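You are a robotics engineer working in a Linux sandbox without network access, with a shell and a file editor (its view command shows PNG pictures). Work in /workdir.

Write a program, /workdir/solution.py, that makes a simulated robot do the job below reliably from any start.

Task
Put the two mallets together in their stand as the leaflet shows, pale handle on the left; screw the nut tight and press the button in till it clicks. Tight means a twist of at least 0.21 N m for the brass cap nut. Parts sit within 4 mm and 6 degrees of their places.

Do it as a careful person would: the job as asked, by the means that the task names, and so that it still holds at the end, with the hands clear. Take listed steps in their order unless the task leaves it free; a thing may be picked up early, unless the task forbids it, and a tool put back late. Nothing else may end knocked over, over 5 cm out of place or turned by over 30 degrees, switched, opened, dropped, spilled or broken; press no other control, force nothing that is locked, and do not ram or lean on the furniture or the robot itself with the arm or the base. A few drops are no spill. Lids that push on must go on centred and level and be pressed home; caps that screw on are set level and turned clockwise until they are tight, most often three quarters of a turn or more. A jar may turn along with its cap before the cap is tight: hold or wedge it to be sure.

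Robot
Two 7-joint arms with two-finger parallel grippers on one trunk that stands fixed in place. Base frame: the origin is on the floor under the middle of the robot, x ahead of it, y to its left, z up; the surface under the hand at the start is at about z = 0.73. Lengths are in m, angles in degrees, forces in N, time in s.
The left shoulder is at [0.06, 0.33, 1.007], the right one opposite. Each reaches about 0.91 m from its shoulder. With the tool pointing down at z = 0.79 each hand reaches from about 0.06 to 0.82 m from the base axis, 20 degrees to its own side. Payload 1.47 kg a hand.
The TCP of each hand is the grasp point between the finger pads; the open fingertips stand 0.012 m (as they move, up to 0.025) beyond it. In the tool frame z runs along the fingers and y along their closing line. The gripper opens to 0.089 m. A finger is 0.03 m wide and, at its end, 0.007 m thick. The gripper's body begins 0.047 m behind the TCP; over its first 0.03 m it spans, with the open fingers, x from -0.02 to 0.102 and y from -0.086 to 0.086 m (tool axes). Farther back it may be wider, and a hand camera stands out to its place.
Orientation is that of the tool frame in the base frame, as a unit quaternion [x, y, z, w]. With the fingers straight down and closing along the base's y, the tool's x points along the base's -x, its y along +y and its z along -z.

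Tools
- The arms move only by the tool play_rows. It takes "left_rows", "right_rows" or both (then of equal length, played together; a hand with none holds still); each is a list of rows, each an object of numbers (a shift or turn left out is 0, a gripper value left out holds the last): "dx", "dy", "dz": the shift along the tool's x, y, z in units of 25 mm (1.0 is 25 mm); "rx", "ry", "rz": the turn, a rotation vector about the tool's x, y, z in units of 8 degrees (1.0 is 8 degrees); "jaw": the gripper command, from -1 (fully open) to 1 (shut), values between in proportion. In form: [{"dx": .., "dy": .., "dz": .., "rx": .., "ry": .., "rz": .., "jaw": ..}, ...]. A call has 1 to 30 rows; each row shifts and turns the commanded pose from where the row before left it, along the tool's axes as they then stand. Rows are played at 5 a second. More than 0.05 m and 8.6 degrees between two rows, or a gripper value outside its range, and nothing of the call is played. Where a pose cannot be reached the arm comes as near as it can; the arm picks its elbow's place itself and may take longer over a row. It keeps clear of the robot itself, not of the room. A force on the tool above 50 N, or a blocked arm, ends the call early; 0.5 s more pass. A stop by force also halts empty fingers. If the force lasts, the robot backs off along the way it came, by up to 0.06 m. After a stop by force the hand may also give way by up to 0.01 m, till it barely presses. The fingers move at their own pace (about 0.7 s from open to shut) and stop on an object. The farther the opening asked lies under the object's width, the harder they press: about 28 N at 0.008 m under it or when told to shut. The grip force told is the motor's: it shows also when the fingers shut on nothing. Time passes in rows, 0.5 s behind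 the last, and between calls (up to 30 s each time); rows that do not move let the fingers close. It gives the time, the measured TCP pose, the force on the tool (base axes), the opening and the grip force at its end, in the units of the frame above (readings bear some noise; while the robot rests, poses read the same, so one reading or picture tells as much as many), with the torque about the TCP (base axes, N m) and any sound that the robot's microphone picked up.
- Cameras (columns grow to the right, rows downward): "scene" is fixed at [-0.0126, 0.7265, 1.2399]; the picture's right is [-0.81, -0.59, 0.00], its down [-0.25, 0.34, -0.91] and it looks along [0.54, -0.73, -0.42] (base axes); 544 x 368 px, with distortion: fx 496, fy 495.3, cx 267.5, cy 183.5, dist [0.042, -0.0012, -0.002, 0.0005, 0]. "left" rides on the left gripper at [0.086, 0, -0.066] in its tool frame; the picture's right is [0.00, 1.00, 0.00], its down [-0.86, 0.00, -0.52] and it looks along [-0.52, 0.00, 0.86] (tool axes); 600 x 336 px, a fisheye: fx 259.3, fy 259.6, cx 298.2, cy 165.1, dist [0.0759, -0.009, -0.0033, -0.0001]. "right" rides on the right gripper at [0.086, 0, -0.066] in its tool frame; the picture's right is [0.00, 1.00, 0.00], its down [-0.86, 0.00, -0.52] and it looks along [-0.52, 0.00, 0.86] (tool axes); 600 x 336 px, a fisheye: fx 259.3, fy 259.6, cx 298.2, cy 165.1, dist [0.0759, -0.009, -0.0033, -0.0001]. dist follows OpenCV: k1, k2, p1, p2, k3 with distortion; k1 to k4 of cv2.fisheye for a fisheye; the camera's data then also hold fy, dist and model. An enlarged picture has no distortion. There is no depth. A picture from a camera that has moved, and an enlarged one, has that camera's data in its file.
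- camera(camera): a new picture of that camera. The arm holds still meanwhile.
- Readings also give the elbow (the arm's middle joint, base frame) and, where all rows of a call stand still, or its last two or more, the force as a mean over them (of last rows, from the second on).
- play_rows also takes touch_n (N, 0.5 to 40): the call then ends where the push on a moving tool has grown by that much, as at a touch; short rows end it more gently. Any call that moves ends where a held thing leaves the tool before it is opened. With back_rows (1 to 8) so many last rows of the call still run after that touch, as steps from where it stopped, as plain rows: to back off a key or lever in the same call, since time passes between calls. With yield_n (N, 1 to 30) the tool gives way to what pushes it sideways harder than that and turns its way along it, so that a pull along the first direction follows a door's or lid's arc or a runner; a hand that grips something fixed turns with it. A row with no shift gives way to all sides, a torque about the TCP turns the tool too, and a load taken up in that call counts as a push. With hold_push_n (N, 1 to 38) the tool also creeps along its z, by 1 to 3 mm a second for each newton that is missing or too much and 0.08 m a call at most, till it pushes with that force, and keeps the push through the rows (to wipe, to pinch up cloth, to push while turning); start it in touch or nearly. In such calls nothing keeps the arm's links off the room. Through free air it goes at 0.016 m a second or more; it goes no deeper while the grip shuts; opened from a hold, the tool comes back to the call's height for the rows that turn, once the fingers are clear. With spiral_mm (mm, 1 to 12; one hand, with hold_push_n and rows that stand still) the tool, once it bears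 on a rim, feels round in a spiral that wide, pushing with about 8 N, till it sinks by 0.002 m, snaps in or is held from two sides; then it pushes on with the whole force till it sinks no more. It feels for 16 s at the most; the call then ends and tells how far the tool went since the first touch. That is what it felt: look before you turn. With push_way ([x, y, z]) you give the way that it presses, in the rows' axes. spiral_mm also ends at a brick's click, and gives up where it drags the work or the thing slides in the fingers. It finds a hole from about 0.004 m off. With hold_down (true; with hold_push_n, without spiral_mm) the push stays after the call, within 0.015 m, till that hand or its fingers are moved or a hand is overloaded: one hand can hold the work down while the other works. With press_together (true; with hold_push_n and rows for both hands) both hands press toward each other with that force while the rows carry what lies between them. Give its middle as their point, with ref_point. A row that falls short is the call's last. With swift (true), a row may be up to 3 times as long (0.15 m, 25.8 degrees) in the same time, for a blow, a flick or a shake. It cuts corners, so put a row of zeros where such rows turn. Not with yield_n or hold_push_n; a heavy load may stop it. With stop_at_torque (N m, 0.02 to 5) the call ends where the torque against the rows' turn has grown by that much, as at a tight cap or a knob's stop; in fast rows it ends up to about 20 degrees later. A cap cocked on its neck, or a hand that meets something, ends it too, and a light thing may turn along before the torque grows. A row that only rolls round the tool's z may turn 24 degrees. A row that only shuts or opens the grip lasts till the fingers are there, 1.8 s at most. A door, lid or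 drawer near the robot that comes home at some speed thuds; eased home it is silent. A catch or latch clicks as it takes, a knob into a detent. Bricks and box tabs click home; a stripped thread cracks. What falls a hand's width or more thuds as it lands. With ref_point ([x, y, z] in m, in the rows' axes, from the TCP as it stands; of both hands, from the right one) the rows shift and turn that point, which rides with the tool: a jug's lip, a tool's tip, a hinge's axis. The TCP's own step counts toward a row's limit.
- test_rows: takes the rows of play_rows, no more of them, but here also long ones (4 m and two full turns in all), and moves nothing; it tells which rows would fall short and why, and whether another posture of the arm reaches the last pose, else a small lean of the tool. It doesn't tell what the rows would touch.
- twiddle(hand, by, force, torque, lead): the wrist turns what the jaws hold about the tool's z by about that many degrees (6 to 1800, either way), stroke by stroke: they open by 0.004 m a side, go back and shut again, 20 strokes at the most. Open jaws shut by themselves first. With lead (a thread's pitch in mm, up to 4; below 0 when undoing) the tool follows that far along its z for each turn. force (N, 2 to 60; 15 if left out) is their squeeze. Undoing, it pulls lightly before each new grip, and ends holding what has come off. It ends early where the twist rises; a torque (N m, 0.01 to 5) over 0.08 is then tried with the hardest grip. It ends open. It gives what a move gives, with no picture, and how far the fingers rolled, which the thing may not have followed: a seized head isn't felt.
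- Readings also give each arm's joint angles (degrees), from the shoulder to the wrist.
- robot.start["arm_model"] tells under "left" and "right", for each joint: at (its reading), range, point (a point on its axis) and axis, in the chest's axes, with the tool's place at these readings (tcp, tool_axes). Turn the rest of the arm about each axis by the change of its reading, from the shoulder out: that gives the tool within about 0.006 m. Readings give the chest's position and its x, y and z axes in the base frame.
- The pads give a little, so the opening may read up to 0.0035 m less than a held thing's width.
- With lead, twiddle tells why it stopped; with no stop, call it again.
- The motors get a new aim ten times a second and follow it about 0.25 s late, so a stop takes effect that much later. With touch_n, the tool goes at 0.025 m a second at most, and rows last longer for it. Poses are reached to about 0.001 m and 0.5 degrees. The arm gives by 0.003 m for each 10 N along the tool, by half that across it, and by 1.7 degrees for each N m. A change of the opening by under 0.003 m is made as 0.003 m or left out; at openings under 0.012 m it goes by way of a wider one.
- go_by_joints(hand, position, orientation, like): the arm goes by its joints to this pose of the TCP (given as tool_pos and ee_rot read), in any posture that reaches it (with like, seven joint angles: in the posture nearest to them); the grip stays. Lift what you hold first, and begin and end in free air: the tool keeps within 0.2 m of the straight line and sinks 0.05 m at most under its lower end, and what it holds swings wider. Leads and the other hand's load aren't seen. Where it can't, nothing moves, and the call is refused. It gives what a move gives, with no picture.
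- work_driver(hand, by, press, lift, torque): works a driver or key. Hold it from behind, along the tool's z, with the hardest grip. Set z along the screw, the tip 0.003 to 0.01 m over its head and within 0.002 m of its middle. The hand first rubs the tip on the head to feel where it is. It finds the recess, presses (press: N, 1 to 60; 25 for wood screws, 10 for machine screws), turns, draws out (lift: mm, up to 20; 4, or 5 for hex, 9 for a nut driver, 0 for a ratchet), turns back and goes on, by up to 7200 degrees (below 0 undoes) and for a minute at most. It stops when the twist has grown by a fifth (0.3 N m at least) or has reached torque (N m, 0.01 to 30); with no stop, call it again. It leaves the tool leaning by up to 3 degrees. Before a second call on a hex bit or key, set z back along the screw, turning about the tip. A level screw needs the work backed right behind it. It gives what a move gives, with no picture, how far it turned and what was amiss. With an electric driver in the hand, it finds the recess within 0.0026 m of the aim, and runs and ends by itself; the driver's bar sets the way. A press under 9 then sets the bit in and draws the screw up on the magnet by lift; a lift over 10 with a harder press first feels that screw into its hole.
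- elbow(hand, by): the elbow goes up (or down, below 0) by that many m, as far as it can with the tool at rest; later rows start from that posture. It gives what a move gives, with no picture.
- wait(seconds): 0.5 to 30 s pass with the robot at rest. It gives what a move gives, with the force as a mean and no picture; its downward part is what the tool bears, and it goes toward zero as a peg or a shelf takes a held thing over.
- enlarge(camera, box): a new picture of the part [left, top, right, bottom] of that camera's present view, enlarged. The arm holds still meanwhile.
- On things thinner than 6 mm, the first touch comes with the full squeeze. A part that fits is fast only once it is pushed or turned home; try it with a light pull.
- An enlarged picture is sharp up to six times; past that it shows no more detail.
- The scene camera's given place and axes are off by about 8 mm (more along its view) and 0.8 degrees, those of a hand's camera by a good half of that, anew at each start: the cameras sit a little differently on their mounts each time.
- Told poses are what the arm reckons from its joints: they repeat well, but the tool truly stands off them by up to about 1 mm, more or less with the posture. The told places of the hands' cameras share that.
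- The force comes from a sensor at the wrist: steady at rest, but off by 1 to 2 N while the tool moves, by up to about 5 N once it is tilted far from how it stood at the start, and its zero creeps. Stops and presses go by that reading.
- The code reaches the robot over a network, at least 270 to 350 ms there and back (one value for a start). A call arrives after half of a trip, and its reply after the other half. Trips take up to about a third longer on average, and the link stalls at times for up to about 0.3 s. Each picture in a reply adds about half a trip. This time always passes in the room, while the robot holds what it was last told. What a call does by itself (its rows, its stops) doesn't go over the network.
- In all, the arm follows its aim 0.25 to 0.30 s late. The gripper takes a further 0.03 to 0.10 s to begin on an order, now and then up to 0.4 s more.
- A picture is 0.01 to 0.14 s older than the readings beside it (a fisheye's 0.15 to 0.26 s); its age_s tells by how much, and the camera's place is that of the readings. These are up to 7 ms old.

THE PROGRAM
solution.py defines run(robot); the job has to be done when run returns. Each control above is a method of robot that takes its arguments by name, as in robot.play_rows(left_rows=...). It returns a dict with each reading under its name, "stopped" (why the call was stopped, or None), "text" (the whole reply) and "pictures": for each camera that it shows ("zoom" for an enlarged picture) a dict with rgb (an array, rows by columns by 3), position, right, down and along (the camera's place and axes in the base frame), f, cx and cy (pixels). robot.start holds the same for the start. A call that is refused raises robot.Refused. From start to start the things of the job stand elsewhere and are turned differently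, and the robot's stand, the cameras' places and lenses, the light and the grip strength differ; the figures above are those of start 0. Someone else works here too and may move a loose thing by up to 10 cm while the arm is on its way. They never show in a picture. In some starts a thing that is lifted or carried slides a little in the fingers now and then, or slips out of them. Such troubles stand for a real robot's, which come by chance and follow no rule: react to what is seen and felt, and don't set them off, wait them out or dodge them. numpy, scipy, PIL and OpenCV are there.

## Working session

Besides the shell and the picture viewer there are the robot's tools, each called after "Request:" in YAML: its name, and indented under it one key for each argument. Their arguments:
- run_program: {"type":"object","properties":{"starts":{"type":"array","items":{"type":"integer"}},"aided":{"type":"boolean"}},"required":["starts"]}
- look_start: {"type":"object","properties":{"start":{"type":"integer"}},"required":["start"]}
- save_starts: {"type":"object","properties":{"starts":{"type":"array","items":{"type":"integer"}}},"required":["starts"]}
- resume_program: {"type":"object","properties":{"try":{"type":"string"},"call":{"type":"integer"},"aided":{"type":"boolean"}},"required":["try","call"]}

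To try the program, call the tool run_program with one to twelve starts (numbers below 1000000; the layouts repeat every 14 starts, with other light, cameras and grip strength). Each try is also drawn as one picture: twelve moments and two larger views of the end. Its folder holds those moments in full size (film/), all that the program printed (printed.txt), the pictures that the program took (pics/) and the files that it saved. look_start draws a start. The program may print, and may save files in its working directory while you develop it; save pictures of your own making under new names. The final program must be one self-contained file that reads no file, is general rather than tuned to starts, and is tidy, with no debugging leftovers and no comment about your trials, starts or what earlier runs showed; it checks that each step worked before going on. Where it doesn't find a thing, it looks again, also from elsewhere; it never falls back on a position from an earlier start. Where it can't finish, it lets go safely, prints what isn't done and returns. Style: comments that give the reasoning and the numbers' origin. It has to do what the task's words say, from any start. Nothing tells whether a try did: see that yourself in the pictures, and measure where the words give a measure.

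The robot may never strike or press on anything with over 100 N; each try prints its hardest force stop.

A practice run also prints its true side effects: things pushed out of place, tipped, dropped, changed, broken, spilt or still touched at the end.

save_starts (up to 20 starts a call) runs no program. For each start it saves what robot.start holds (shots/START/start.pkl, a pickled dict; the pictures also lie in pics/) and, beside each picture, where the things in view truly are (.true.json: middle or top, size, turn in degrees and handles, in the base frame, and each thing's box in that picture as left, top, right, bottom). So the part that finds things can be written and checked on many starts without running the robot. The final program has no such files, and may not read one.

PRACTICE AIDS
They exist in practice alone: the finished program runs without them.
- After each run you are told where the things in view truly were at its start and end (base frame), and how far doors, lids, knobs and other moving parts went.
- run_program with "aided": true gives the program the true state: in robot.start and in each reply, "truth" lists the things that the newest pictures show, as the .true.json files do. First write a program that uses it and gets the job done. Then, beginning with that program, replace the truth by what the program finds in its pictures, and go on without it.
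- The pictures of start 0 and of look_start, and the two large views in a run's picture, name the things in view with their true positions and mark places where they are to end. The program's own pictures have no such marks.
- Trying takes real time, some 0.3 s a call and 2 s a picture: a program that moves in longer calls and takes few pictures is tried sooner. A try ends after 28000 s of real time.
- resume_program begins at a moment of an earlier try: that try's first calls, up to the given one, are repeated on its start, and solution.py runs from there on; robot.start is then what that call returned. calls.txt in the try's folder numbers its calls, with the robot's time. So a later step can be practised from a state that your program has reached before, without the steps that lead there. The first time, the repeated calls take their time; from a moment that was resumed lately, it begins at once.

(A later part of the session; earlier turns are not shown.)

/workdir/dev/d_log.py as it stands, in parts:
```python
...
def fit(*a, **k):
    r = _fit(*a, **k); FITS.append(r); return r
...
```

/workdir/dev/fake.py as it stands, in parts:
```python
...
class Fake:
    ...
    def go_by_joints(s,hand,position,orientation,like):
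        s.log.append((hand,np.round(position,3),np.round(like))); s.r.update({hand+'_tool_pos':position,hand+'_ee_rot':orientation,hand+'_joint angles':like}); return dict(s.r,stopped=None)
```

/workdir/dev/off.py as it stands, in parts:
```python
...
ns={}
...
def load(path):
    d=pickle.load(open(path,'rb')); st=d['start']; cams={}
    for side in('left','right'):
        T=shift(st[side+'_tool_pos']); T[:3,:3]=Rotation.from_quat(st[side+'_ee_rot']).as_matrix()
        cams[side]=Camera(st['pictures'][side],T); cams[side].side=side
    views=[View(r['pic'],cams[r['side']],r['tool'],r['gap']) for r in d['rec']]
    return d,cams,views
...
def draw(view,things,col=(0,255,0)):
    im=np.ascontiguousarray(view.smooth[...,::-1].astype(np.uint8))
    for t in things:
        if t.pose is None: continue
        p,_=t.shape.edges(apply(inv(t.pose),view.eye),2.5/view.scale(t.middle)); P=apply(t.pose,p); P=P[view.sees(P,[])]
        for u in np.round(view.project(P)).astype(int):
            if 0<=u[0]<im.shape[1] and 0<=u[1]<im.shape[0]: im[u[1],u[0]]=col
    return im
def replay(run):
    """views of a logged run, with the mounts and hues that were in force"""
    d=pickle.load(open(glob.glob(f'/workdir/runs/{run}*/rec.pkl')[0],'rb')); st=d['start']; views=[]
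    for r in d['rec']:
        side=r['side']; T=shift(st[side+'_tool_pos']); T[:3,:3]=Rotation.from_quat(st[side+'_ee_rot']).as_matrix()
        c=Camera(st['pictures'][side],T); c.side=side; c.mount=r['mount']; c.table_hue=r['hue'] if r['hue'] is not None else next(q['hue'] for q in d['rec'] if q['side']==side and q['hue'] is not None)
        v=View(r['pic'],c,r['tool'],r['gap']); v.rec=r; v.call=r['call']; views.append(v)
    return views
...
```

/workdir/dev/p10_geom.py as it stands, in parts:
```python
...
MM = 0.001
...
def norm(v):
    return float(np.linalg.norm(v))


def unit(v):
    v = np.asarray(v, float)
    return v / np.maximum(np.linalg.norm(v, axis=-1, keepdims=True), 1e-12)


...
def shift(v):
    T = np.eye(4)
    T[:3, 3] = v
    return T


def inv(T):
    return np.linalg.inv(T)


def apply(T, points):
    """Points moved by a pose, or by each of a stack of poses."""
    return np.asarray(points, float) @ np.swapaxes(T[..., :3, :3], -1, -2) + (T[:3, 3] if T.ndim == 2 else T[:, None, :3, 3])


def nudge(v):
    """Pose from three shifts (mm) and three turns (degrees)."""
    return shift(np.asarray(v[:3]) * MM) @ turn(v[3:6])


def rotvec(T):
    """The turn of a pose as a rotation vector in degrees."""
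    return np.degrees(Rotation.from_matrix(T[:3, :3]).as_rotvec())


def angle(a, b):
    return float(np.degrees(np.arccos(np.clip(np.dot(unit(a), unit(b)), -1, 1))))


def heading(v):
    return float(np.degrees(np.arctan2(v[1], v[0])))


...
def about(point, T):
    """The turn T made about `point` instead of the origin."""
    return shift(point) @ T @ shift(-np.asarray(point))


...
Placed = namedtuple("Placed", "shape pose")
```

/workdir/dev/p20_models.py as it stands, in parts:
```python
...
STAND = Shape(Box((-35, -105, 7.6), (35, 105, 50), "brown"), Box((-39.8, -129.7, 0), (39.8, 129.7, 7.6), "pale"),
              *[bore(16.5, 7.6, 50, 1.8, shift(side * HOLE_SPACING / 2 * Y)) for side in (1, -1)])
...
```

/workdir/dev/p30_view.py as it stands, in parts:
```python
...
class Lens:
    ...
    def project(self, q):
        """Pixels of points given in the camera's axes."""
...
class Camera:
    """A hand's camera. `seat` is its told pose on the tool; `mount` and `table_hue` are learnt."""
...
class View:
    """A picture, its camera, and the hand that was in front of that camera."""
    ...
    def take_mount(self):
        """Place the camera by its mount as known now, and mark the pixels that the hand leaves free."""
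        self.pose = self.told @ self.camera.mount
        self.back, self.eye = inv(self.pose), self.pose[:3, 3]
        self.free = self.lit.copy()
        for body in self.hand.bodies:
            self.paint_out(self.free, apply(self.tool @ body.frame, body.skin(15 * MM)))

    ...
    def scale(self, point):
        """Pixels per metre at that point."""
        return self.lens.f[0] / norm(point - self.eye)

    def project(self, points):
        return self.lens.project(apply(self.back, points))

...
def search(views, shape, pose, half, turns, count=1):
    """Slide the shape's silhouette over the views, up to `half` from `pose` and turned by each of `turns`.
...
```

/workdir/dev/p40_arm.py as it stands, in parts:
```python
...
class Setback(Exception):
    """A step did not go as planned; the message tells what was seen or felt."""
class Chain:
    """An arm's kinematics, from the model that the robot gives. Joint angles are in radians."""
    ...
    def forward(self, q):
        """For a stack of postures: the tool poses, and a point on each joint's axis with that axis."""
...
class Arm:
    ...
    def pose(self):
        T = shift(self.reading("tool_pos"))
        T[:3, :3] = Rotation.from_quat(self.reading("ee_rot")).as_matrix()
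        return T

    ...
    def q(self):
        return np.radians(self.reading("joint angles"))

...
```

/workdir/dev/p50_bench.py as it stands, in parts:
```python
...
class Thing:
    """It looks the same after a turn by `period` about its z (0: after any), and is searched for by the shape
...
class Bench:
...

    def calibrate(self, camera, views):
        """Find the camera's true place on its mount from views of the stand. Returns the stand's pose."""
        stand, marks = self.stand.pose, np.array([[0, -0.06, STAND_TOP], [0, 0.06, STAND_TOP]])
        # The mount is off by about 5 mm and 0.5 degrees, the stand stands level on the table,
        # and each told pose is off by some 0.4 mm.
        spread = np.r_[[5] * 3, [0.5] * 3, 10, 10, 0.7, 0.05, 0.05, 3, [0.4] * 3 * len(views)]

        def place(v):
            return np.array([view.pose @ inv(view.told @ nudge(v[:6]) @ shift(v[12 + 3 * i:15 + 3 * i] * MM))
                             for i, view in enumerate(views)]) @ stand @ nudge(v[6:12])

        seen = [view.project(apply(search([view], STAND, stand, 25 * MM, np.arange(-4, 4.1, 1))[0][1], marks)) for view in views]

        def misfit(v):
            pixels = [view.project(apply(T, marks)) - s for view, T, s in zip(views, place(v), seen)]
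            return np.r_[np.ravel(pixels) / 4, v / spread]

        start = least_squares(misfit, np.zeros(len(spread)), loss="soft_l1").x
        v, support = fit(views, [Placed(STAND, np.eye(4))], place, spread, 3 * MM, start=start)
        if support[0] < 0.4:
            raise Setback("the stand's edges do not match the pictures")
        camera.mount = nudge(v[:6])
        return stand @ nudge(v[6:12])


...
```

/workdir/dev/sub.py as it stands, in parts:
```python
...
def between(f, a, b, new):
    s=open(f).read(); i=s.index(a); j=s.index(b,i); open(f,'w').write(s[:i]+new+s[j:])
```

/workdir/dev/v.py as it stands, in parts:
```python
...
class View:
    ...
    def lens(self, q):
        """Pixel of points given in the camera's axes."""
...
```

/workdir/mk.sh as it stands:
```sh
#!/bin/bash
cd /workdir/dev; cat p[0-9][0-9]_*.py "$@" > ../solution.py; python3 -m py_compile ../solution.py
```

```bash
cd /workdir; cat > lg.sh <<'EOF'
#!/bin/bash
# lg.sh run : the log without single calls
d=/workdir/runs/$1; grep -v "\]    \(go_by_joints\|enlarge\|play_rows\|wait\|MARKS\)" $d/log.txt | grep -v "False$\|> \(measure_\|present\|reach_for\|bring\|leave\|prepare\|lower\|take \|withdraw\|free_hands\|attempt\)\|< \(present\|reach_for\)\|\] *\(cradle\|stand\|leaflet\) " | sed 's/np.float64//g; s/array//g; s/ cpu[0-9]*//; s/functools.*//; s/truth-err/err/; s/  */ /g' | cut -c1-${2:-200}
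EOF
./lg.sh 021_start1 190 | grep -v "\] \(pale handle\|brown handle\|first ferrule\|second ferrule\|dark head\|cap nut\|cross head\|button\|fittings block\) (" 
```

```text
[0 0s] > survey
[25 53s] > take_stock
[37 74s] < prepare plan(0.26 left tilt 0 at [-0. 0. 54.1])
[37 74s] < prepare plan(4.69 right tilt 45 at [-16.3 -0. 28.8])
[37 74s] < prepare plan(2.01 right tilt 0 at [-0. 0. 34.7])
[37 74s] > do pale handle
[37 74s] < prepare plan(1.59 left tilt 0 at [-148. -0. 17.4])
[40 108s] EXAMINE pale handle mark 1.58 (c0.80 e0.78) moved [-0.7 1.9 0. ] err [ 1.1 1.9 -0.2] tilt 90
[52 129s] LOAD pale handle mark 1.30 (c0.69 e0.62) [-0. -1.2 -0.5 0. 0.3 0.2] 55 err [1.2 0.7 2.1] tilt 0
[59 143s] < lower 0.0030
[63 152s] LOAD pale handle mark 1.29 (c0.68 e0.61) [-0.6 -0.2 -0.2 0. -0.1 0.3] 55 err [ 2. -0.1 2.6] tilt 0
[70 165s] < lower 0.0025
[74 175s] STACK pale handle True mark 1.31 (c0.80 e0.54) [ 0.9 -0. 2. -0.3 -0.1 0. ] [0.54] [] lean [-0.1 0.33] err [ 1.4 -0.1 1.6] tilt 0
[74 175s] > do brown handle
[74 175s] < prepare plan(1.58 left tilt 0 at [-148. -0. 17.4])
[78 185s] EXAMINE brown handle mark 1.40 (c0.61 e0.81) moved [-0.6 1.6 0.1] err [ 1. 3.1 -0.4] tilt 90
[90 208s] LOAD brown handle mark 1.41 (c0.75 e0.67) [-0.7 -0.7 -0.1 -0. -0.2 0.3] 55 err [-1.3 0.1 2.6] tilt 0
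[97 219s] < lower 0.0408
[100 221s] LOAD brown handle mark 1.43 (c0.73 e0.70) [-0.1 -0.2 -0.3 -0. -0.5 0.4] 55 err [-1.9 -0.2 2.3] tilt 1
[104 231s] < lower 0.0393
[108 240s] LOAD brown handle mark 1.41 (c0.74 e0.67) [-0.3 0.1 0.2 0. -0.7 -0.1] 55 err [-1.9 0.8 2.7] tilt 1
[115 251s] < lower 0.0396
[118 254s] LOAD brown handle mark 1.42 (c0.73 e0.69) [ 0.7 -0.2 -0.4 -0. -0.1 0.2] 55 err [-2. 0. 2.] tilt 0
[125 266s] < lower 0.0398
[126 267s] < SETBACK bring the brown handle does not go into its place
[126 267s] > put_back left
[129 277s] > put_here left
[132 283s] > inspect
[136 290s] STACK pale handle True mark 1.37 (c0.83 e0.57) [-0.3 2. 1.8 0.3 -0.2 0. ] [0.57] [] lean [-0.13 -0.23] err [0.3 1.1 1.4] tilt 0
[137 290s] STACK brown handle False mark 0.00 (c0.00 e0.10) [ 0.1 0.6 -0.2 0.2 -1.1 0. ] [0.1] [] lean [0.02 0.04] err [ 91.4 -360.5 69.6] tilt 90
[137 290s] > unmount brown handle
[137 290s] > take_stock
[151 314s] > do brown handle
[151 314s] < prepare plan(1.58 left tilt 0 at [-148. -0. 17.4])
[154 344s] EXAMINE brown handle mark 1.43 (c0.64 e0.80) moved [-0.4 1.4 0.1] err [ 1.7 2.4 -0.3] tilt 90
[163 365s] LOAD brown handle mark 1.40 (c0.72 e0.68) [-0.5 -1.1 0.3 -0. -0.2 0.4] 55 err [-2.2 0.1 2.7] tilt 0
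[168 376s] < lower 0.0405
[171 378s] LOAD brown handle mark 1.40 (c0.72 e0.69) [-0.2 0.1 -0.1 -0. -0. 0.3] 55 err [-1.8 0.1 2.5] tilt 1
[178 390s] < lower 0.0407
[181 392s] LOAD brown handle mark 1.43 (c0.74 e0.70) [ 0.4 -0.2 -0.2 0. 0. -0. ] 55 err [-1.7 0.3 2.1] tilt 0
[188 405s] < lower 0.0406
[191 408s] LOAD brown handle mark 1.43 (c0.75 e0.69) [-0.5 0.2 0.1 -0. -0.1 0.1] 55 err [-1.5 0. 2.5] tilt 0
[198 419s] < lower 0.0411
[199 420s] < SETBACK bring the brown handle does not go into its place
[200 421s] > put_back left
[203 431s] > put_here left
[206 437s] > inspect
[210 444s] STACK pale handle True mark 1.37 (c0.82 e0.58) [-0.2 2.2 1.9 0.3 -0.1 -0. ] [0.58] [] lean [-0.09 -0.24] err [0.3 1.3 1.5] tilt 0
[211 444s] STACK brown handle False mark 0.10 (c0.03 e0.10) [-0.1 0.3 -0.2 -1.3 -1.1 -0. ] [0.1] [] lean [0.02 0.04] err [ 90.4 -360.5 69.6] tilt 90
[211 444s] > unmount brown handle
[211 444s] > take_stock
[225 470s] > do brown handle
[225 470s] < prepare plan(1.58 left tilt 0 at [-148. -0. 17.4])
[228 495s] EXAMINE brown handle mark 1.42 (c0.63 e0.80) moved [-0.8 1.5 0.1] err [ 1.5 2.5 -0.4] tilt 90
[236 516s] LOAD brown handle mark 1.41 (c0.75 e0.67) [-0.2 -0.8 -0.4 -0. -0.2 0.4] 55 err [-1.6 0.1 2.6] tilt 0
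[243 530s] < lower 0.0027
[247 539s] LOAD brown handle mark 1.40 (c0.74 e0.66) [ 0.1 0.3 -0.5 -0. -0.5 0.3] 55 err [-2.1 -0.3 2.6] tilt 0
[254 551s] < lower 0.0376
[258 560s] LOAD brown handle mark 1.41 (c0.74 e0.67) [-0.2 -0.3 -0.1 0. -0.3 -0.3] 55 err [-1.7 -0.3 1.6] tilt 1
[265 571s] < lower 0.0379
[269 581s] STACK brown handle True mark 1.27 (c0.70 e0.58) [-2.7 1.7 2.5 0.4 0.1 0. ] [0.58] [] lean [ 0.13 -0.41] err [-2.1 0.6 2.1] tilt 0
[269 581s] > do first ferrule
[269 581s] < prepare plan(3.68 right tilt 45 at [-16.9 -0. 26.9])
[275 603s] EXAMINE first ferrule mark 1.52 (c0.65 e0.90) moved [0.3 0.1 0. ] err [-0.5 -0.4 0.1] tilt 0
[280 612s] REFUSED go_by_joints it found no way there; nothing moved {'position': [0.668, -0.012, 1.131], 'like': [21.001, 11.506, -1.353, 102.246, -82.719, -4.403, 62.814], 'orientation': [
[280 612s] < SETBACK present the right arm refused a call: it found no way there; nothing moved
[280 612s] > put_back right
[281 615s] > put_here right
[284 621s] > inspect
[291 635s] STACK pale handle False mark 0.26 (c0.07 e0.23) [-0.7 2.3 1.3 0.3 -0.1 0. ] [0.63 0.23] [] lean [-0.09 -0.24] err [109.3 258.2 109.5] tilt 0
[291 635s] > unmount first ferrule
[292 635s] STACK pale handle True mark 1.37 (c0.82 e0.57) [-0.2 2.1 2.3 0.2 -0.1 0. ] [0.57] [] lean [-0.1 -0.17] err [0.3 1.2 1.9] tilt 0
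[293 635s] STACK brown handle True mark 1.21 (c0.57 e0.64) [-0. 1.7 2.2 0.2 -0.4 0. ] [0.64] [] lean [-0.38 -0.18] err [-0.1 0.9 1.8] tilt 0
[293 635s] > take_stock
[307 663s] > do first ferrule
[307 663s] < prepare plan(3.69 right tilt 45 at [-16.9 -0. 26.9])
[312 702s] EXAMINE first ferrule mark 1.53 (c0.65 e0.89) moved [ 0.1 -0.2 0.1] err [-0.4 -0.2 0.1] tilt 0
[320 718s] LOAD first ferrule mark 1.54 (c0.65 e0.91) [ 0.2 -0.2 -0.5 -0.1 0.2 -0.1] 1 err [-1.1 0.3 0.1] tilt 0
[321 718s] STACK pale handle True mark 1.35 (c0.81 e0.56) [-2.1 0.4 -0.1 -0.1 -0. 0. ] [0.56] [] lean [0. 0.14] err [-1.4 -0. -0.5] tilt 0
[328 733s] < lower 0.0008
[331 737s] STACK pale handle True mark 1.42 (c0.75 e0.67) [-2. -0.2 0.2 -0.3 0.1 0. ] [0.5 0.67] [] lean [0.08 0.31] err [-1.2 -0.3 -0.3] tilt 0
[331 737s] > do second ferrule
[331 737s] < prepare plan(2.07 left tilt 0 at [-0. 0. 28.])
[337 752s] EXAMINE second ferrule mark 1.41 (c0.71 e0.71) moved [ 3.7 -1. 0.4] err [ 2.7 -1.5 0.4] tilt 0
[344 766s] LOAD second ferrule mark 1.47 (c0.69 e0.79) [ 0.6 -1.4 -0.1 -0.1 0. -0. ] 1 err [ 2.7 -1.4 0.5] tilt 0
[345 766s] STACK brown handle True mark 1.37 (c0.81 e0.58) [ 1.3 -1.4 1. 0. 0.4 0. ] [0.58] [] lean [0.37 0.01] err [ 2.1 -1.9 0.6] tilt 0
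[350 778s] < lower 0.0000
[353 781s] STACK brown handle True mark 1.30 (c0.62 e0.68) [ 0.5 -1.9 0.2 -0.3 0.6 0. ] [0.43 0.68] [] lean [0.63 0.32] err [ 2.1 -1.8 -0.1] tilt 0
[353 781s] > do dark head
[353 781s] < prepare plan(0.26 left tilt 0 at [-0. 0. 54.1])
[357 791s] EXAMINE dark head mark 1.21 (c0.56 e0.66) moved [ 3.8 -1.2 0.5] err [ 3. -1.6 0.7] tilt 0
[366 806s] LOAD dark head mark 1.06 (c0.43 e0.66) [ 0.1 -1.1 -0.6 -0.5 0.2 0. ] 55 err [ 3.8 -1.5 0.1] tilt 1
[367 806s] STACK pale handle True mark 1.22 (c0.47 e0.79) [ 0.6 -2.3 0.5 -0.2 0.3 0. ] [0.65 0.79] [] lean [0.32 0.25] err [ 1.9 -2.4 0.1] tilt 0
[371 822s] < lower 0.0003
[374 825s] STACK pale handle True mark 1.04 (c0.41 e0.66) [ 1.5 -1.9 1.1 -0.2 0.2 0. ] [0.5 0. 0.66] [] lean [0.18 0.22] err [ 2.7 -1.9 0.9] tilt 0
[374 825s] > do cap nut
[374 825s] < prepare plan(3.95 left tilt 2 at [-0.2 -0. 28.6])
[374 825s] > screw_nut cap nut plan(3.95 left tilt 2 at [-0.2 -0. 28.6])
[378 835s] EXAMINE cap nut mark 1.37 (c0.89 e0.53) moved [ 3.7 -1. 0.3] err [ 3.3 -1. 0.8] tilt 0
[389 852s] LOAD cap nut mark 1.40 (c0.67 e0.72) [-1.1 -1.2 0.7 -0.3 -2.1 -0. ] 1 err [ 1.5 -0.4 -0.2] tilt 0
[389 852s] > steady right pale handle
[401 873s] LOAD cap nut mark 1.39 (c0.67 e0.72) [ 0.2 -0.1 -0.6 -0.1 0. -0. ] 1 err [ 2.5 -0.5 0.2] tilt 2
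[402 873s] STACK pale handle True mark 1.40 (c0.67 e0.73) [ 1.8 -2.6 1.5 0.3 0.6 0. ] [0.41 0. 0.73] [] lean [ 0.62 -0.25] err [ 2.2 -1.8 0.3] tilt 1
[406 882s] < lower -0.0007
[407 911s] twiddle left {'by': 360, 'force': 15, 'torque': 0.3, 'lead': (1.25)} [0.6277 0.1293 0.983 ] F [0.0, 0.0, -0.1] M [0.01, -0.01, 0.01] gap 0.0456 0.1 360.0
[409 976s] twiddle left {'by': 900, 'force': 15, 'torque': 0.3, 'lead': (1.25)} [0.6232 0.1294 0.9726] F [0.4, 0.1, -0.6] M [-0.01, 0.05, 0.01] gap 0.0445 0.1 900.0
[411 1039s] twiddle left {'by': 900, 'force': 15, 'torque': 0.3, 'lead': (1.25)} [0.6249 0.1289 0.9738] F [-0.1, 0.0, -0.5] M [0.01, -0.01, 0.02] gap 0.0445 0.1 900.0
[413 1053s] twiddle left {'by': 900, 'force': 15, 'torque': 0.3, 'lead': (1.25)} [0.6284 0.1253 0.9762] F [0.0, -0.4, -0.3] M [0.08, 0.01, 0.0] gap 0.0445 0.1 the twist at the wrist rose to 
[417 1058s] STACK pale handle True mark 1.26 (c0.69 e0.58) [ 0.4 -3.6 1.2 -0.1 0.1 0. ] [0.63 0. 0.62] [0.7] lean [0.11 0.16] err [ 1.5 -3.6 2. ] tilt 0
[417 1058s] > do cross head
[417 1058s] < prepare plan(4.72 right tilt 45 at [-16.3 -0. 28.8])
[424 1078s] EXAMINE cross head mark 1.42 (c0.78 e0.64) moved [ 0.5 -0.3 -0.4] err [-0.1 -0. -0.3] tilt 0
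[431 1091s] LOAD cross head mark 1.47 (c0.84 e0.64) [ 0.3 -0.5 2.8 -0.2 -0.2 -0.2] 55 err [-0.9 -0.8 -0.3] tilt 1
[432 1091s] STACK brown handle True mark 1.09 (c0.47 e0.63) [-1.8 -0.6 0.3 -0.3 0.2 0. ] [0.44 0.63] [] lean [0.19 0.29] err [-1.1 -0.6 -0.1] tilt 0
[439 1108s] < lower -0.0005
[442 1111s] STACK brown handle True mark 1.47 (c0.91 e0.60) [-0.6 0.1 -0.4 0.2 -0.2 -0.1] [0.4 0. 0.6] [] lean [-0.16 -0.11] err [-0.6 -0.8 -0.7] tilt 0
[442 1111s] > do button
[442 1111s] < prepare plan(2.01 right tilt 0 at [ 0. -0. 34.7])
[443 1116s] < SETBACK reach_for the right arm finds no free way
[443 1116s] > inspect
[450 1134s] STACK pale handle True mark 1.19 (c0.66 e0.53) [-2.2 1.4 3.4 0.5 0.1 0. ] [0.77 0.81 0.68] [-0.1] lean [ 0.11 -0.48] err [-1.2 -0.8 3.5] tilt 0
[451 1134s] STACK brown handle True mark 1.41 (c0.87 e0.57) [ 0.3 1.6 1.7 0.4 -0.4 -0.3] [0.49 0.6 0.57] [] lean [-0.36 -0.32] err [-0.1 0.2 1.3] tilt 0
[451 1134s] > take_stock
[465 1161s] > do button
[465 1161s] < prepare plan(2.03 right tilt 0 at [ 0. -0. 34.7])
[471 1180s] EXAMINE button mark 1.30 (c0.61 e0.69) moved [ 0.2 0.1 -0.2] err [-0.4 0.3 0.5] tilt 0
[478 1192s] < SETBACK present the right arm finds no free way
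[478 1192s] > put_back right
[479 1195s] > put_here right
[482 1201s] > inspect
[488 1214s] STACK pale handle True mark 1.18 (c0.66 e0.53) [-2.7 1.7 3.2 0.5 0.1 0. ] [0.78 0.8 0.73] [-0.1] lean [ 0.1 -0.49] err [-1.6 -0.6 3.2] tilt 0
[489 1214s] STACK brown handle False mark 0.19 (c0.03 e0.28) [ 0.2 1.5 1.8 0.4 -0.4 -0.3] [0.64 0.59 0.56] [1.3] lean [-0.36 -0.32] err [-123.2 179.1 176.8] tilt 0
[489 1214s] > unmount button
[490 1214s] STACK brown handle True mark 1.40 (c0.86 e0.57) [ 0.2 1.5 1.7 0.3 -0.4 -0.3] [0.48 0.6 0.57] [] lean [-0.38 -0.31] err [-0.3 0.1 1.3] tilt 0
[490 1214s] > take_stock
[504 1243s] > do button
[504 1243s] < prepare plan(2.03 right tilt 0 at [ 0. -0. 34.7])
[510 1275s] EXAMINE button mark 1.30 (c0.61 e0.70) moved [ 0. 0.4 -0.4] err [-0.6 0.6 0.2] tilt 0
[518 1289s] < SETBACK present the right arm finds no free way
[518 1289s] > put_back right
[519 1292s] > put_here right
[522 1298s] > inspect
[528 1313s] STACK pale handle True mark 1.18 (c0.67 e0.52) [-2. 1.9 3.7 0.6 0. 0. ] [0.77 0.8 0.74] [-0.1] lean [ 0.07 -0.53] err [-1.1 -0.5 3.7] tilt 0
[529 1313s] STACK brown handle False mark 0.19 (c0.03 e0.28) [ 0.2 1.6 2.1 0.4 -0.4 -0.3] [0.65 0.61 0.56] [1.3] lean [-0.38 -0.31] err [-124.5 178. 176.8] tilt 0
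[529 1313s] > unmount button
[530 1313s] STACK brown handle True mark 1.41 (c0.87 e0.57) [ 0.2 1.6 2. 0.4 -0.4 -0.3] [0.49 0.61 0.57] [] lean [-0.37 -0.33] err [-0.3 0.2 1.6] tilt 0
[530 1313s] > take_stock
[544 1343s] > do button
[544 1343s] < prepare plan(2.08 right tilt 15 at [-11.5 -0. 36.1])
[549 1382s] EXAMINE button mark 1.31 (c0.56 e0.76) moved [-0.3 -0. 0.5] err [-0.3 -0.2 1.1] tilt 0
[560 1400s] LOAD button mark 1.12 (c0.36 e0.86) [ 0.4 -0.2 0.3 0.3 3. 0.1] 1 err [0.1 0.5 0.3] tilt 1
[561 1400s] STACK brown handle True mark 1.46 (c0.88 e0.61) [-0.7 0.2 -0.3 -0. -0.3 -0. ] [0.4 0. 0.61] [] lean [-0.28 0.08] err [-1. -0.2 -0.6] tilt 0
[566 1411s] < lower 0.0003
[569 1414s] STACK brown handle True mark 1.08 (c0.47 e0.61) [-1.7 0.5 -0.6 0.2 -0.1 0.1] [0.62 0. 0.49] [6.2] lean [-0.09 -0.14] err [-0.5 -0.5 -1.3] tilt 2
[569 1414s] > press_button button
[580 1434s] STACK brown handle True mark 1.14 (c0.44 e0.75) [-1.8 0.7 -0.2 0.2 -0. 0.1] [0.46 0. 0.46] [0.3] lean [-0.01 -0.12] err [-1.4 -0.2 -0.8] tilt 1
[580 1434s] > inspect
[586 1450s] STACK pale handle True mark 1.19 (c0.67 e0.54) [-2.3 1.8 3.6 0.6 0.1 0. ] [0.75 0.8 0.72] [-0.1] lean [ 0.08 -0.52] err [-1.3 -0.6 3.7] tilt 0
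[587 1450s] STACK brown handle True mark 1.11 (c0.46 e0.67) [-0.7 1.9 1.8 0.4 -0.3 -0.1] [0.63 0.6 0.54] [0.6] lean [-0.24 -0.38] err [-0.9 0.2 1.5] tilt 1
[589 1460s] end
```

```bash
cd /workdir/dev; cat > t23.py <<'EOF'
from off import *
run=sys.argv[1]
V=replay(run+'/'[:0]) if 0 else None
import off
def replay2(run):
    d=pickle.load(open(f'/workdir/runs/{run}/rec.pkl','rb')); st=d['start']; views=[]
    for r in d['rec']:
        side=r['side']; T=shift(st[side+'_tool_pos']); T[:3,:3]=Rotation.from_quat(st[side+'_ee_rot']).as_matrix()
        c=Camera(st['pictures'][side],T); c.side=side; c.mount=r['mount']; c.table_hue=r['hue'] if r['hue'] is not None else next(q['hue'] for q in d['rec'] if q['side']==side and q['hue'] is not None)
        v=View(r['pic'],c,r['tool'],r['gap']); v.rec=r; v.call=r['call']; views.append(v)
    return views
V=replay2(run)
mounts={v.camera.side:v.camera.mount for v in V}
for k,m in mounts.items(): print(k,m[:3,3]*1000,rotvec(m))
stand=V[-1].rec['poses']['stand']; print(stand[:3,3],heading(stand[:3,0]))
ims=[]
for v in V[:9]:
    v.camera.mount=mounts[v.camera.side]; v.take_mount(); t=Thing('s',STAND); t.pose=stand
    print(v.call,v.camera.side,v.smooth.shape,round(v.scale(t.middle)/1000,2),round(norm(v.eye-t.middle),3),round(angle(v.pose[:3,2],-Z)))
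    f=f'/tmp/c{v.call}.png'; cv2.imwrite(f,draw(v,[t])); ims.append(f)
print(ims)
EOF
python3 t23.py 021_start1; sed -i 's#glob.glob(f./workdir/runs/{run}\*/rec.pkl.)\[0\]#f"/workdir/runs/{run}/rec.pkl"#g' off.py; grep -n "rec.pkl" off.py | cut -c1-160; cat ../montage.py
```

```text
left [-2.1577 -6.4924  2.6941] [0.0064 0.0678 0.2323]
right [-3.7241 -0.9449 -2.2265] [0.3841 0.0162 0.11  ]
[0.6255 0.0694 0.73  ] -0.1466915337816688
3 left (600, 600, 3) 0.87 0.405 0
5 left (600, 600, 3) 0.83 0.427 0
8 left (600, 600, 3) 2.02 0.268 30
11 left (600, 600, 3) 2.07 0.269 10
13 left (600, 600, 3) 1.97 0.271 40
17 right (600, 600, 3) 0.82 0.433 0
20 right (600, 600, 3) 2.08 0.273 30
23 right (600, 600, 3) 2.13 0.273 10
25 right (600, 600, 3) 1.89 0.276 40
['/tmp/c3.png', '/tmp/c5.png', '/tmp/c8.png', '/tmp/c11.png', '/tmp/c13.png', '/tmp/c17.png', '/tmp/c20.png', '/tmp/c23.png', '/tmp/c25.png']
18:    d,cams,views=load(glob.glob(f'/workdir/runs/01[45]_start{L}/rec.pkl')[0]); b=Bench()
30:    d,cams,views=load(glob.glob(f'/workdir/runs/01[45]_start{L}/rec.pkl')[0]); b=Bench(); m,b.stand.pose=pickle.load(open(f,'rb'))
45:    d=pickle.load(open(f"/workdir/runs/{run}/rec.pkl",'rb')); st=d['start']; views=[]
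60:    V=[v for v in replay(run) if v.call<=call]; v=V[-1]; st=pickle.load(open(f"/workdir/runs/{run}/rec.pkl",'rb'))['start']
import sys, cv2, numpy as np
def montage(files, out, cols=2, scale=1.0, label=True):
    ims=[cv2.imread(f) if isinstance(f,str) else f for f in files]
    ims=[cv2.resize(i,None,fx=scale,fy=scale,interpolation=cv2.INTER_AREA if scale<1 else cv2.INTER_CUBIC) for i in ims]
    h=max(i.shape[0] for i in ims); w=max(i.shape[1] for i in ims)
    rows=(len(ims)+cols-1)//cols
    M=np.zeros((rows*h,cols*w,3),np.uint8)
    for k,i in enumerate(ims):
        r,c=divmod(k,cols); M[r*h:r*h+i.shape[0],c*w:c*w+i.shape[1]]=i
        if label and isinstance(files[k],str):
            cv2.putText(M,'/'.join(files[k].split('/')[-3:])[-40:],(c*w+3,r*h+12),0,0.4,(0,255,255),1)
    cv2.imwrite(out,M)
if __name__=="__main__":
    montage(sys.argv[4:],sys.argv[1],int(sys.argv[2]),float(sys.argv[3]))
```

```bash
cd /workdir; python3 montage.py m.png 2 1 /tmp/c5.png /tmp/c8.png /tmp/c11.png /tmp/c13.png
```

```text
(no output)
```

View /workdir/m.png

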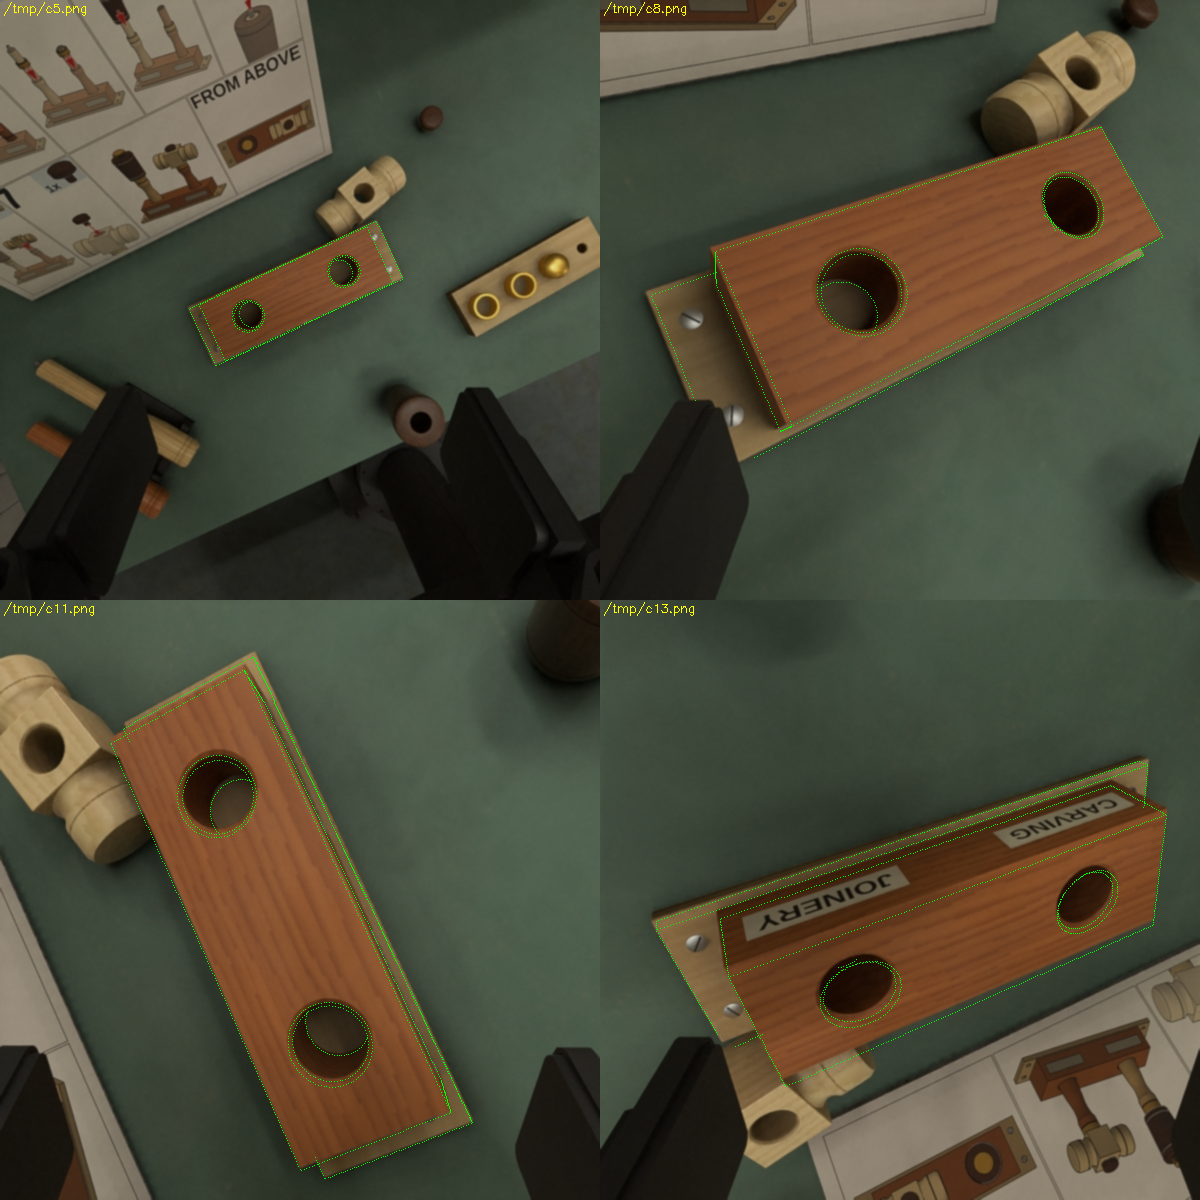

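```bash
cd /workdir/dev; cat > t23.py <<'EOF'
from off import *
run=sys.argv[1]
V=replay(run); stand=V[-1].rec['poses']['stand']
_fit=ns['fit']; last=[]
def f(*a,**k):
    r=_fit(*a,**k); last.append((k.get('start'),r)); return r
ns['fit']=f
first=[i for i,v in enumerate(V) if v.camera.side=='right'][0]
for vs in (V[first-4:first],V[first:first+4]):
    b=Bench(); b.stand.pose=vs[0].rec['poses']['stand']; print('prior',b.stand.pose[:3,3],heading(b.stand.pose[:3,0]))
    T=b.calibrate(vs[0].camera,vs); s,(v,sup)=last[-1]
    print(np.round(s,1)); print(np.round(v,1),sup,T[:3,3])
EOF
python3 t23.py 021_start1; python3 t23.py 021_start12;  python3 t23.py 020_start0
```

```text
prior [0.6196 0.0701 0.7302] -0.2486986675047323
[-1.8 -5.8 -0.3  0.1  0.   0.   9.9  0.2  0.1 -0.   0.   0.5  0.  -0.   0.   0.1 -0.1  0.  -0.   0.2 -0.  -0.1 -0.1  0. ]
[-2.2 -6.5  2.7  0.   0.1  0.2  7.2 -0.7  1.1  0.   0.  -0.2  0.2 -0.1  0.5  1.  -0.6  1.1 -1.5  2.5  0.8  0.3 -1.8 -2.4] [0.6495] [0.6268 0.0694 0.7313]
prior [0.6196 0.0701 0.7302] -0.2486986675047323
[-5.7 -2.4  0.9  0.  -0.   0.   5.5 -0.8  0.1  0.   0.   0.2  0.  -0.  -0.  -0.  -0.1  0.  -0.1  0.1 -0.   0.1 -0.1 -0. ]
[-3.7 -0.9 -2.2  0.4  0.   0.1  4.7 -0.7 -0.  -0.   0.   0.4 -0.2 -0.1  0.5  0.2  0.  -0.1  0.2 -0.1 -0.2 -0.2  0.1 -0.3] [0.7895] [0.6243 0.0694 0.7302]
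prior [0.726  0.1682 0.7299] 0.3807984588250363
[ 0.5  0.9 -0.2  0.  -0.1 -0.   1.7  0.5  0.   0.   0.   0.  -0.  -0.  -0.  -0.   0.  -0.   0.1 -0.   0.  -0.   0.1  0. ]
[ 1.4  0.6 -0.9 -0.  -0.3  0.6 -0.  -0.3 -0.4 -0.  -0.1 -0.6 -0.   0.2  0.3 -0.3 -0.2 -0.1  0.2 -0.4  0.   0.1  0.4 -0.3] [0.7815] [0.7259 0.1679 0.7294]
prior [0.726  0.1682 0.7299] 0.3807984588250363
[ 1.3 -1.6 -0.5  0.   0.1 -0.  -0.8  3.  -0.1  0.  -0.  -0.4  0.   0.   0.  -0.1  0.   0.   0.1 -0.   0.  -0.  -0.  -0. ]
[ 1.3 -1.  -0.4  0.1  0.3 -0.4 -0.3  2.3 -0.7  0.   0.  -0.6 -0.1  0.4  0.7 -0.2 -0.5 -0.2  0.5  0.1 -0.3 -0.1 -0.1 -0.2] [0.7984] [0.7257 0.1705 0.7292]
prior [0.624  0.0716 0.7298] 0.4829607982258157
[-1.5  0.5 -0.3  0.1 -0.2  0.1  3.6  0.7 -0.   0.   0.   0.4 -0.  -0.   0.  -0.1  0.1 -0.   0.  -0.1  0.   0.   0.1 -0. ]
[-1.2 -2.7 -9.  -0.2 -0.   0.7  1.3 -2.4 -0.3 -0.   0.  -0.7 -0.1 -0.1 -0.  -0.   0.1  0.  -0.  -0.2 -0.   0.1  0.1 -0. ] [0.7853] [0.6253 0.0691 0.7296]
prior [0.624  0.0716 0.7298] 0.4829607982258157
[ 1.5 -4.8 -0.6  0.  -0.1 -0.  -0.2 -1.7  0.1  0.  -0.  -0.6 -0.   0.  -0.   0.1 -0.   0.  -0.1 -0.   0.   0.   0.1 -0. ]
[-0.  -2.  -4.9  0.5  0.1 -0.6 -0.8 -1.4  0.1  0.   0.1 -0.  -0.4  0.3 -0.1  0.7 -0.4 -0.  -0.2 -0.1  0.4  0.   0.2 -0.3] [0.812] [0.6232 0.0701 0.73  ]
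```

```bash
cd /workdir/dev; cat > t24.py <<'EOF'
from off import *
run=sys.argv[1]
V=replay(run); stand=V[-1].rec['poses']['stand']
first=[i for i,v in enumerate(V) if v.camera.side=='right'][0]
views=V[first-4:first]; stand=shift([0.625,0.0695,0.73])
for v in views:
    best=[]
    for dz in (-12,-6,0,6):
        s0=search([v],STAND,stand,25*MM,np.arange(-4,4.1,1))[0][1]
        mv=lambda u: v.pose@inv(v.told@nudge(u))
        d=inv(v.told)[:3,:3]@(stand[:3,3]-s0[:3,3])/MM
        u,sup=fit([v],[Placed(STAND,stand)],mv,[8,8,8,.02,.02,1],3*MM,start=[d[0],d[1],d[2]+dz,0,0,0])
        best.append((sup[0],u))
    for s,u in best: print(v.call,round(s,2),np.round(u,1))
EOF
python3 t24.py 021_start1; grep -n "go_by\|enlarge" ../runs/021_start1/log.txt | head -14 | cut -c1-200
```

```text
5 0.8 [-0.8 -5.   5.2  0.   0.  -0.2]
5 0.8 [-0.8 -5.   5.2  0.   0.  -0.2]
5 0.8 [-0.8 -5.   5.2  0.   0.  -0.2]
5 0.8 [-0.8 -5.   5.2  0.   0.  -0.2]
8 0.77 [-0.6 -5.   4.7  0.   0.  -0.2]
8 0.77 [-0.6 -5.   4.7  0.   0.  -0.2]
8 0.77 [-0.6 -5.   4.7  0.   0.  -0.2]
8 0.77 [-0.6 -5.   4.7  0.   0.  -0.2]
11 0.31 [  2.1  -3.8 -10.8   0.    0.   -0.2]
11 0.8 [-1.5 -4.6  4.6 -0.  -0.  -0.2]
11 0.81 [-1.5 -4.6  4.6 -0.  -0.  -0.2]
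11 0.81 [-1.5 -4.6  4.6 -0.  -0.  -0.2]
13 0.35 [-5.1 -4.1 -7.4 -0.  -0.  -0.2]
13 0.4 [-2.4 -3.7  0.6 -0.  -0.   0.4]
13 0.8 [-0.9 -3.5  4.4  0.   0.  -0.2]
13 0.8 [-0.9 -3.5  4.4  0.   0.  -0.2]
3:[1 5s cpu2]    go_by_joints right {} [ 0.3599 -0.36    1.0602] F [-0.4, -0.9, 0.7] M [0.14, -0.02, 0.04] gap 0.0887 0.1   
4:[2 9s cpu2]    go_by_joints left {} [0.5829 0.1337 1.0594] F [0.0, 0.0, -0.4] M [-0.01, -0.03, 0.0] gap 0.0887 0.0   
5:[3 9s cpu2]    enlarge left {'box': [132, 0, 468, 336]}
8:[4 13s cpu4]    go_by_joints left {} [0.5836 0.0871 1.0838] F [0.1, -0.1, -0.4] M [0.0, -0.02, 0.02] gap 0.0887 0.0   
9:[5 13s cpu4]    enlarge left {'box': [132, 0, 468, 336]}
10:[6 16s cpu5]    go_by_joints left {} [0.6673 0.1743 0.9894] F [0.2, -0.1, -0.6] M [0.01, -0.05, 0.03] gap 0.0887 0.1   
11:[7 18s cpu5]    go_by_joints left {} [0.562  0.1653 0.8883] F [0.6, -0.1, 0.0] M [0.04, 0.05, -0.06] gap 0.0887 0.1   
12:[8 18s cpu5]    enlarge left {'box': [154, 57, 400, 303]}
13:[9 22s cpu5]    go_by_joints left {} [0.7046 0.2929 0.9603] F [-0.3, 0.0, -0.2] M [0.02, -0.07, 0.03] gap 0.0887 0.1   
14:[10 25s cpu5]    go_by_joints left {} [0.6101 0.118  0.9226] F [0.3, 0.3, -0.3] M [-0.06, 0.04, -0.05] gap 0.0887 0.0   
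15:[11 25s cpu5]    enlarge left {'box': [179, 42, 425, 288]}
16:[12 28s cpu6]    go_by_joints left {} [0.5528 0.0103 0.9047] F [-0.1, 0.0, -0.3] M [0.01, -0.04, 0.03] gap 0.0887 0.1   
17:[13 28s cpu6]    enlarge left {'box': [153, 41, 403, 291]}
18:[14 32s cpu7]    go_by_joints left {} [0.5    0.2333 1.0534] F [-0.3, 0.0, -0.5] M [0.01, -0.07, 0.01] gap 0.0887 0.0   
```

```bash
cd /workdir/dev; grep -h -B3 REFUSED ../runs/021_start1/log.txt | cut -c1-520; python3 - <<'EOF'
from sub import *
between('p50_bench.py','    def calibrate(self, camera, views):','        camera.mount = nudge(v[:6])','''    def sighting(self, view):
        """The stand's pose as this view alone shows it. Its colour does not tell how far off it is, so the edges
        are matched from several distances."""
        pose = search([view], STAND, self.stand.pose, 25 * MM, np.arange(-4, 4.1, 1))[0][1]
        away = unit(apply(pose, STAND.middle) - view.eye)

        def move(v):
            return about(apply(pose, STAND.middle), nudge(v))

        v, support = max((fit([view], [Placed(STAND, pose)], move, (8, 8, 8, 0.5, 0.5, 2), 3 * MM, start=np.r_[far * away, 0, 0, 0])
                          for far in (0, -6, 6, -12, 12)), key=lambda f: f[1][0])
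        # A true match has about 0.8 of the edges in place, a false one under 0.45.
        if support[0] < 0.5:
            raise Setback("the stand's edges do not match the picture")
        return move(v) @ pose

    def calibrate(self, camera, views):
        """Find the camera's true place on its mount from views of the stand. Returns the stand's pose."""
        stand, marks = self.stand.pose, STAND.hull[::40]
        seen = [view.project(apply(self.sighting(view), marks)) for view in views]
        # The mount is off by about 5 mm and 0.5 degrees, the stand stands level on the table,
        # and each told pose is off by some 0.4 mm.
        spread = np.r_[[5] * 3, [0.5] * 3, 10, 10, 0.7, 0.05, 0.05, 3, [0.4] * 3 * len(views)]

        def misfit(v):
            eyes = [view.told @ nudge(v[:6]) @ shift(off * MM) for view, off in zip(views, v[12:].reshape(-1, 3))]
            pixels = [view.lens.project(apply(inv(eye) @ stand @ nudge(v[6:12]), marks)) for view, eye in zip(views, eyes)]
            return np.r_[np.ravel(np.subtract(pixels, seen)), v / spread]

        v = least_squares(misfit, np.zeros(len(spread))).x
''')
EOF
cat sub.py; sed -n '/def calibrate/,/^def learn/p' p50_bench.py | tail -12
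```

```text
[280 612s cpu178]    play_rows right {'right_rows': 3} [ 0.5171 -0.1841  0.841 ] F [0.0, -1.1, 0.3] M [0.05, 0.01, 0.03] gap 0.0316 27.9   
[280 612s cpu178] > bring right first ferrule
[280 612s cpu178] > present right seat(first ferrule [0.6253 0.1312 0.8595])
[280 612s cpu179]   REFUSED go_by_joints it found no way there; nothing moved {'position': [0.668, -0.012, 1.131], 'like': [21.001, 11.506, -1.353, 102.246, -82.719, -4.403, 62.814], 'orientation': [0.778, 0.303, 0.55, -0.029]} [array([ -5., -53.,  -2., 149.,   1.,  64.,  -6.]), array([  -7.,   34.,   -3.,  113., -114.,  -52.,   44.])]
def sub(f, a, b, n=1):
    s=open(f).read(); assert s.count(a)>=1, (f,a); open(f,'w').write(s.replace(a,b) if n==0 else s.replace(a,b,n))
def between(f, a, b, new):
    s=open(f).read(); i=s.index(a); j=s.index(b,i); open(f,'w').write(s[:i]+new+s[j:])

        def misfit(v):
            eyes = [view.told @ nudge(v[:6]) @ shift(off * MM) for view, off in zip(views, v[12:].reshape(-1, 3))]
            pixels = [view.lens.project(apply(inv(eye) @ stand @ nudge(v[6:12]), marks)) for view, eye in zip(views, eyes)]
            return np.r_[np.ravel(np.subtract(pixels, seen)), v / spread]

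        v = least_squares(misfit, np.zeros(len(spread))).x
        camera.mount = nudge(v[:6])
        return stand @ nudge(v[6:12])


def learn_table_hue(view):
```

```bash
cd /workdir/dev; sed -n 278,284p ../runs/021_start1/calls.txt | cut -c1-200; cat > x_go.py <<'EOF'

def run(robot):
    b=Bench(); rd=dict(robot.start)
    print(robot.start.keys())
    import pickle
    st=pickle.load(open('/workdir/runs/021_start1/rec.pkl','rb'))['start'] if 'arm_model' not in robot.start else robot.start
    ch=Chain(st,'right')
    q0=np.array(robot.start['right_joint angles']); p0=robot.start['right_tool_pos']; o0=robot.start['right_ee_rot']; print(q0,p0)
    def go(q,like=True):
        T=ch.forward(np.radians([q]))[0][0]
        k=dict(hand='right',position=T[:3,3].tolist(),orientation=Rotation.from_matrix(T[:3,:3]).as_quat().tolist())
        if like: k['like']=[float(x) for x in q]
        try:
            r=robot.go_by_joints(**k); print('OK ',np.round(q),'->',r['right_joint angles'],r['time_s'],r['stopped']); return True
        except robot.Refused as e: print('REF',np.round(q),e); return False
    def back():
        try: r=robot.go_by_joints(hand='right',position=list(p0),orientation=list(o0),like=q0.tolist()); print('   back',r['right_joint angles'])
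        except robot.Refused as e: print('   back REF',e)
    g=np.array([21.001, 11.506, -1.353, 102.246, -82.719, -4.403, 62.814])
    for q in (g, g+[0,0,0,0,0,-12,0], g+[0,0,0,0,0,-25,0], g+[0,0,0,0,0,20,0], (g+q0)/2, g+[-15,0,0,0,0,0,0], g+[0,8,0,0,0,0,0]):
        if go(q): back()
    if go((g+q0)/2): go(g)
EOF
cd /workdir; ./mk.sh x_go.py
```

```text
278 609.1 s play_rows
279 610.6 s play_rows
280 612.1 s play_rows
281 615.4 s go_by_joints
282 618.6 s play_rows
283 619.9 s play_rows
284 621.4 s play_rows
```

Request:
resume_program:
  try: "021_start1"
  call: 280

```text
start 1: the program ran to its end; ended at 632 s after 13 calls; force stops 0; side effects: mallet ferrule is still touched; picture: runs/022_start1/film.png
truly, at the start (base frame, m): pale studded handle middle [0.589, 0.324, 0.758], turned -55.0 degrees; brass ferrule middle [0.516, -0.127, 0.757], turned -85.0 degrees; dark tapered head middle [0.444, 0.007, 0.767], turned -95.0 degrees; brown bored handle middle [0.534, 0.37, 0.758], turned -55.0 degrees; brass ferrule middle [0.52, -0.177, 0.757], turned -85.0 degrees; pale cross head middle [0.695, -0.049, 0.753], turned -75.0 degrees; brass cap nut middle [0.524, -0.224, 0.758], turned -85.0 degrees; dark wooden button middle [0.748, -0.169, 0.742], turned -90.0 degrees; fittings block middle [0.522, -0.199, 0.74], turned -85.0 degrees; handle cradle middle [0.537, 0.33, 0.741], turned -55.0 degrees
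truly, at the end (base frame, m): pale studded handle middle [0.625, 0.13, 0.847], turned 165.0 degrees; brass ferrule middle [0.516, -0.127, 0.757], turned -85.0 degrees; dark tapered head middle [0.444, 0.007, 0.767], turned -95.0 degrees; brown bored handle middle [0.625, 0.01, 0.828], turned -48.0 degrees; brass ferrule middle [0.647, -0.093, 0.932], turned -104.0 degrees; pale cross head middle [0.695, -0.049, 0.753], turned -75.0 degrees; brass cap nut middle [0.524, -0.224, 0.758], turned -85.0 degrees; dark wooden button middle [0.748, -0.169, 0.742], turned -90.0 degrees; fittings block middle [0.522, -0.199, 0.74], turned -85.0 degrees; mallet leaflet middle [0.856, 0.167, 0.863], turned -89.0 degrees; handle cradle middle [0.537, 0.33, 0.741], turned -55.0 degrees
dict_keys(['stopped', 'text', 'time_s', 'left_tool_pos', 'left_ee_rot', 'left_wrist_force', 'left_moment', 'left_finger_gap', 'left_gripper_force', 'left_joint angles', 'left_elbow', 'right_tool_pos', 'right_ee_rot', 'right_wrist_force', 'right_moment', 'right_finger_gap', 'right_gripper_force', 'right_joint angles', 'right_elbow', "right joints allow a turn about the tool's z of", 'chest position', 'chest axes', 'pictures', 'arm_model'])
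[  -7.    33.9   -2.6  113.1 -113.7  -51.9   43.8] [0.5171, -0.1841, 0.8408]
REF [ 21.  12.  -1. 102. -83.  -4.  63.] it found no way there; nothing moved
OK  [ 21.  12.  -1. 102. -83. -16.  63.] -> [18.6, 11.6, 1.3, 102.1, -83.0, -16.1, 63.0] 615.3 None
   back [-6.1, 33.8, -3.7, 113.2, -113.1, -52.3, 43.3]
OK  [ 21.  12.  -1. 102. -83. -29.  63.] -> [19.3, 11.5, 0.6, 101.9, -84.1, -28.8, 64.0] 619.2 None
   back [-6.3, 33.9, -3.4, 113.0, -113.3, -52.4, 43.5]
REF [ 21.  12.  -1. 102. -83.  16.  63.] it found no way there; nothing moved
OK  [  7.  23.  -2. 108. -98. -28.  53.] -> [7.5, 22.8, -2.2, 107.2, -98.7, -27.9, 54.3] 623.7 None
   back [-6.1, 33.9, -3.6, 113.1, -113.0, -52.4, 43.6]
REF [  6.  12.  -1. 102. -83.  -4.  63.] it found no way there; nothing moved
OK  [ 21.  20.  -1. 102. -83.  -4.  63.] -> [20.3, 19.5, -0.6, 102.0, -84.6, -4.2, 64.3] 628.9 None
   back REF it found no way there; nothing moved
OK  [  7.  23.  -2. 108. -98. -28.  53.] -> [7.5, 22.9, -2.6, 107.2, -98.9, -28.5, 54.3] 631.0 None
REF [ 21.  12.  -1. 102. -83.  -4.  63.] it found no way there; nothing moved
```

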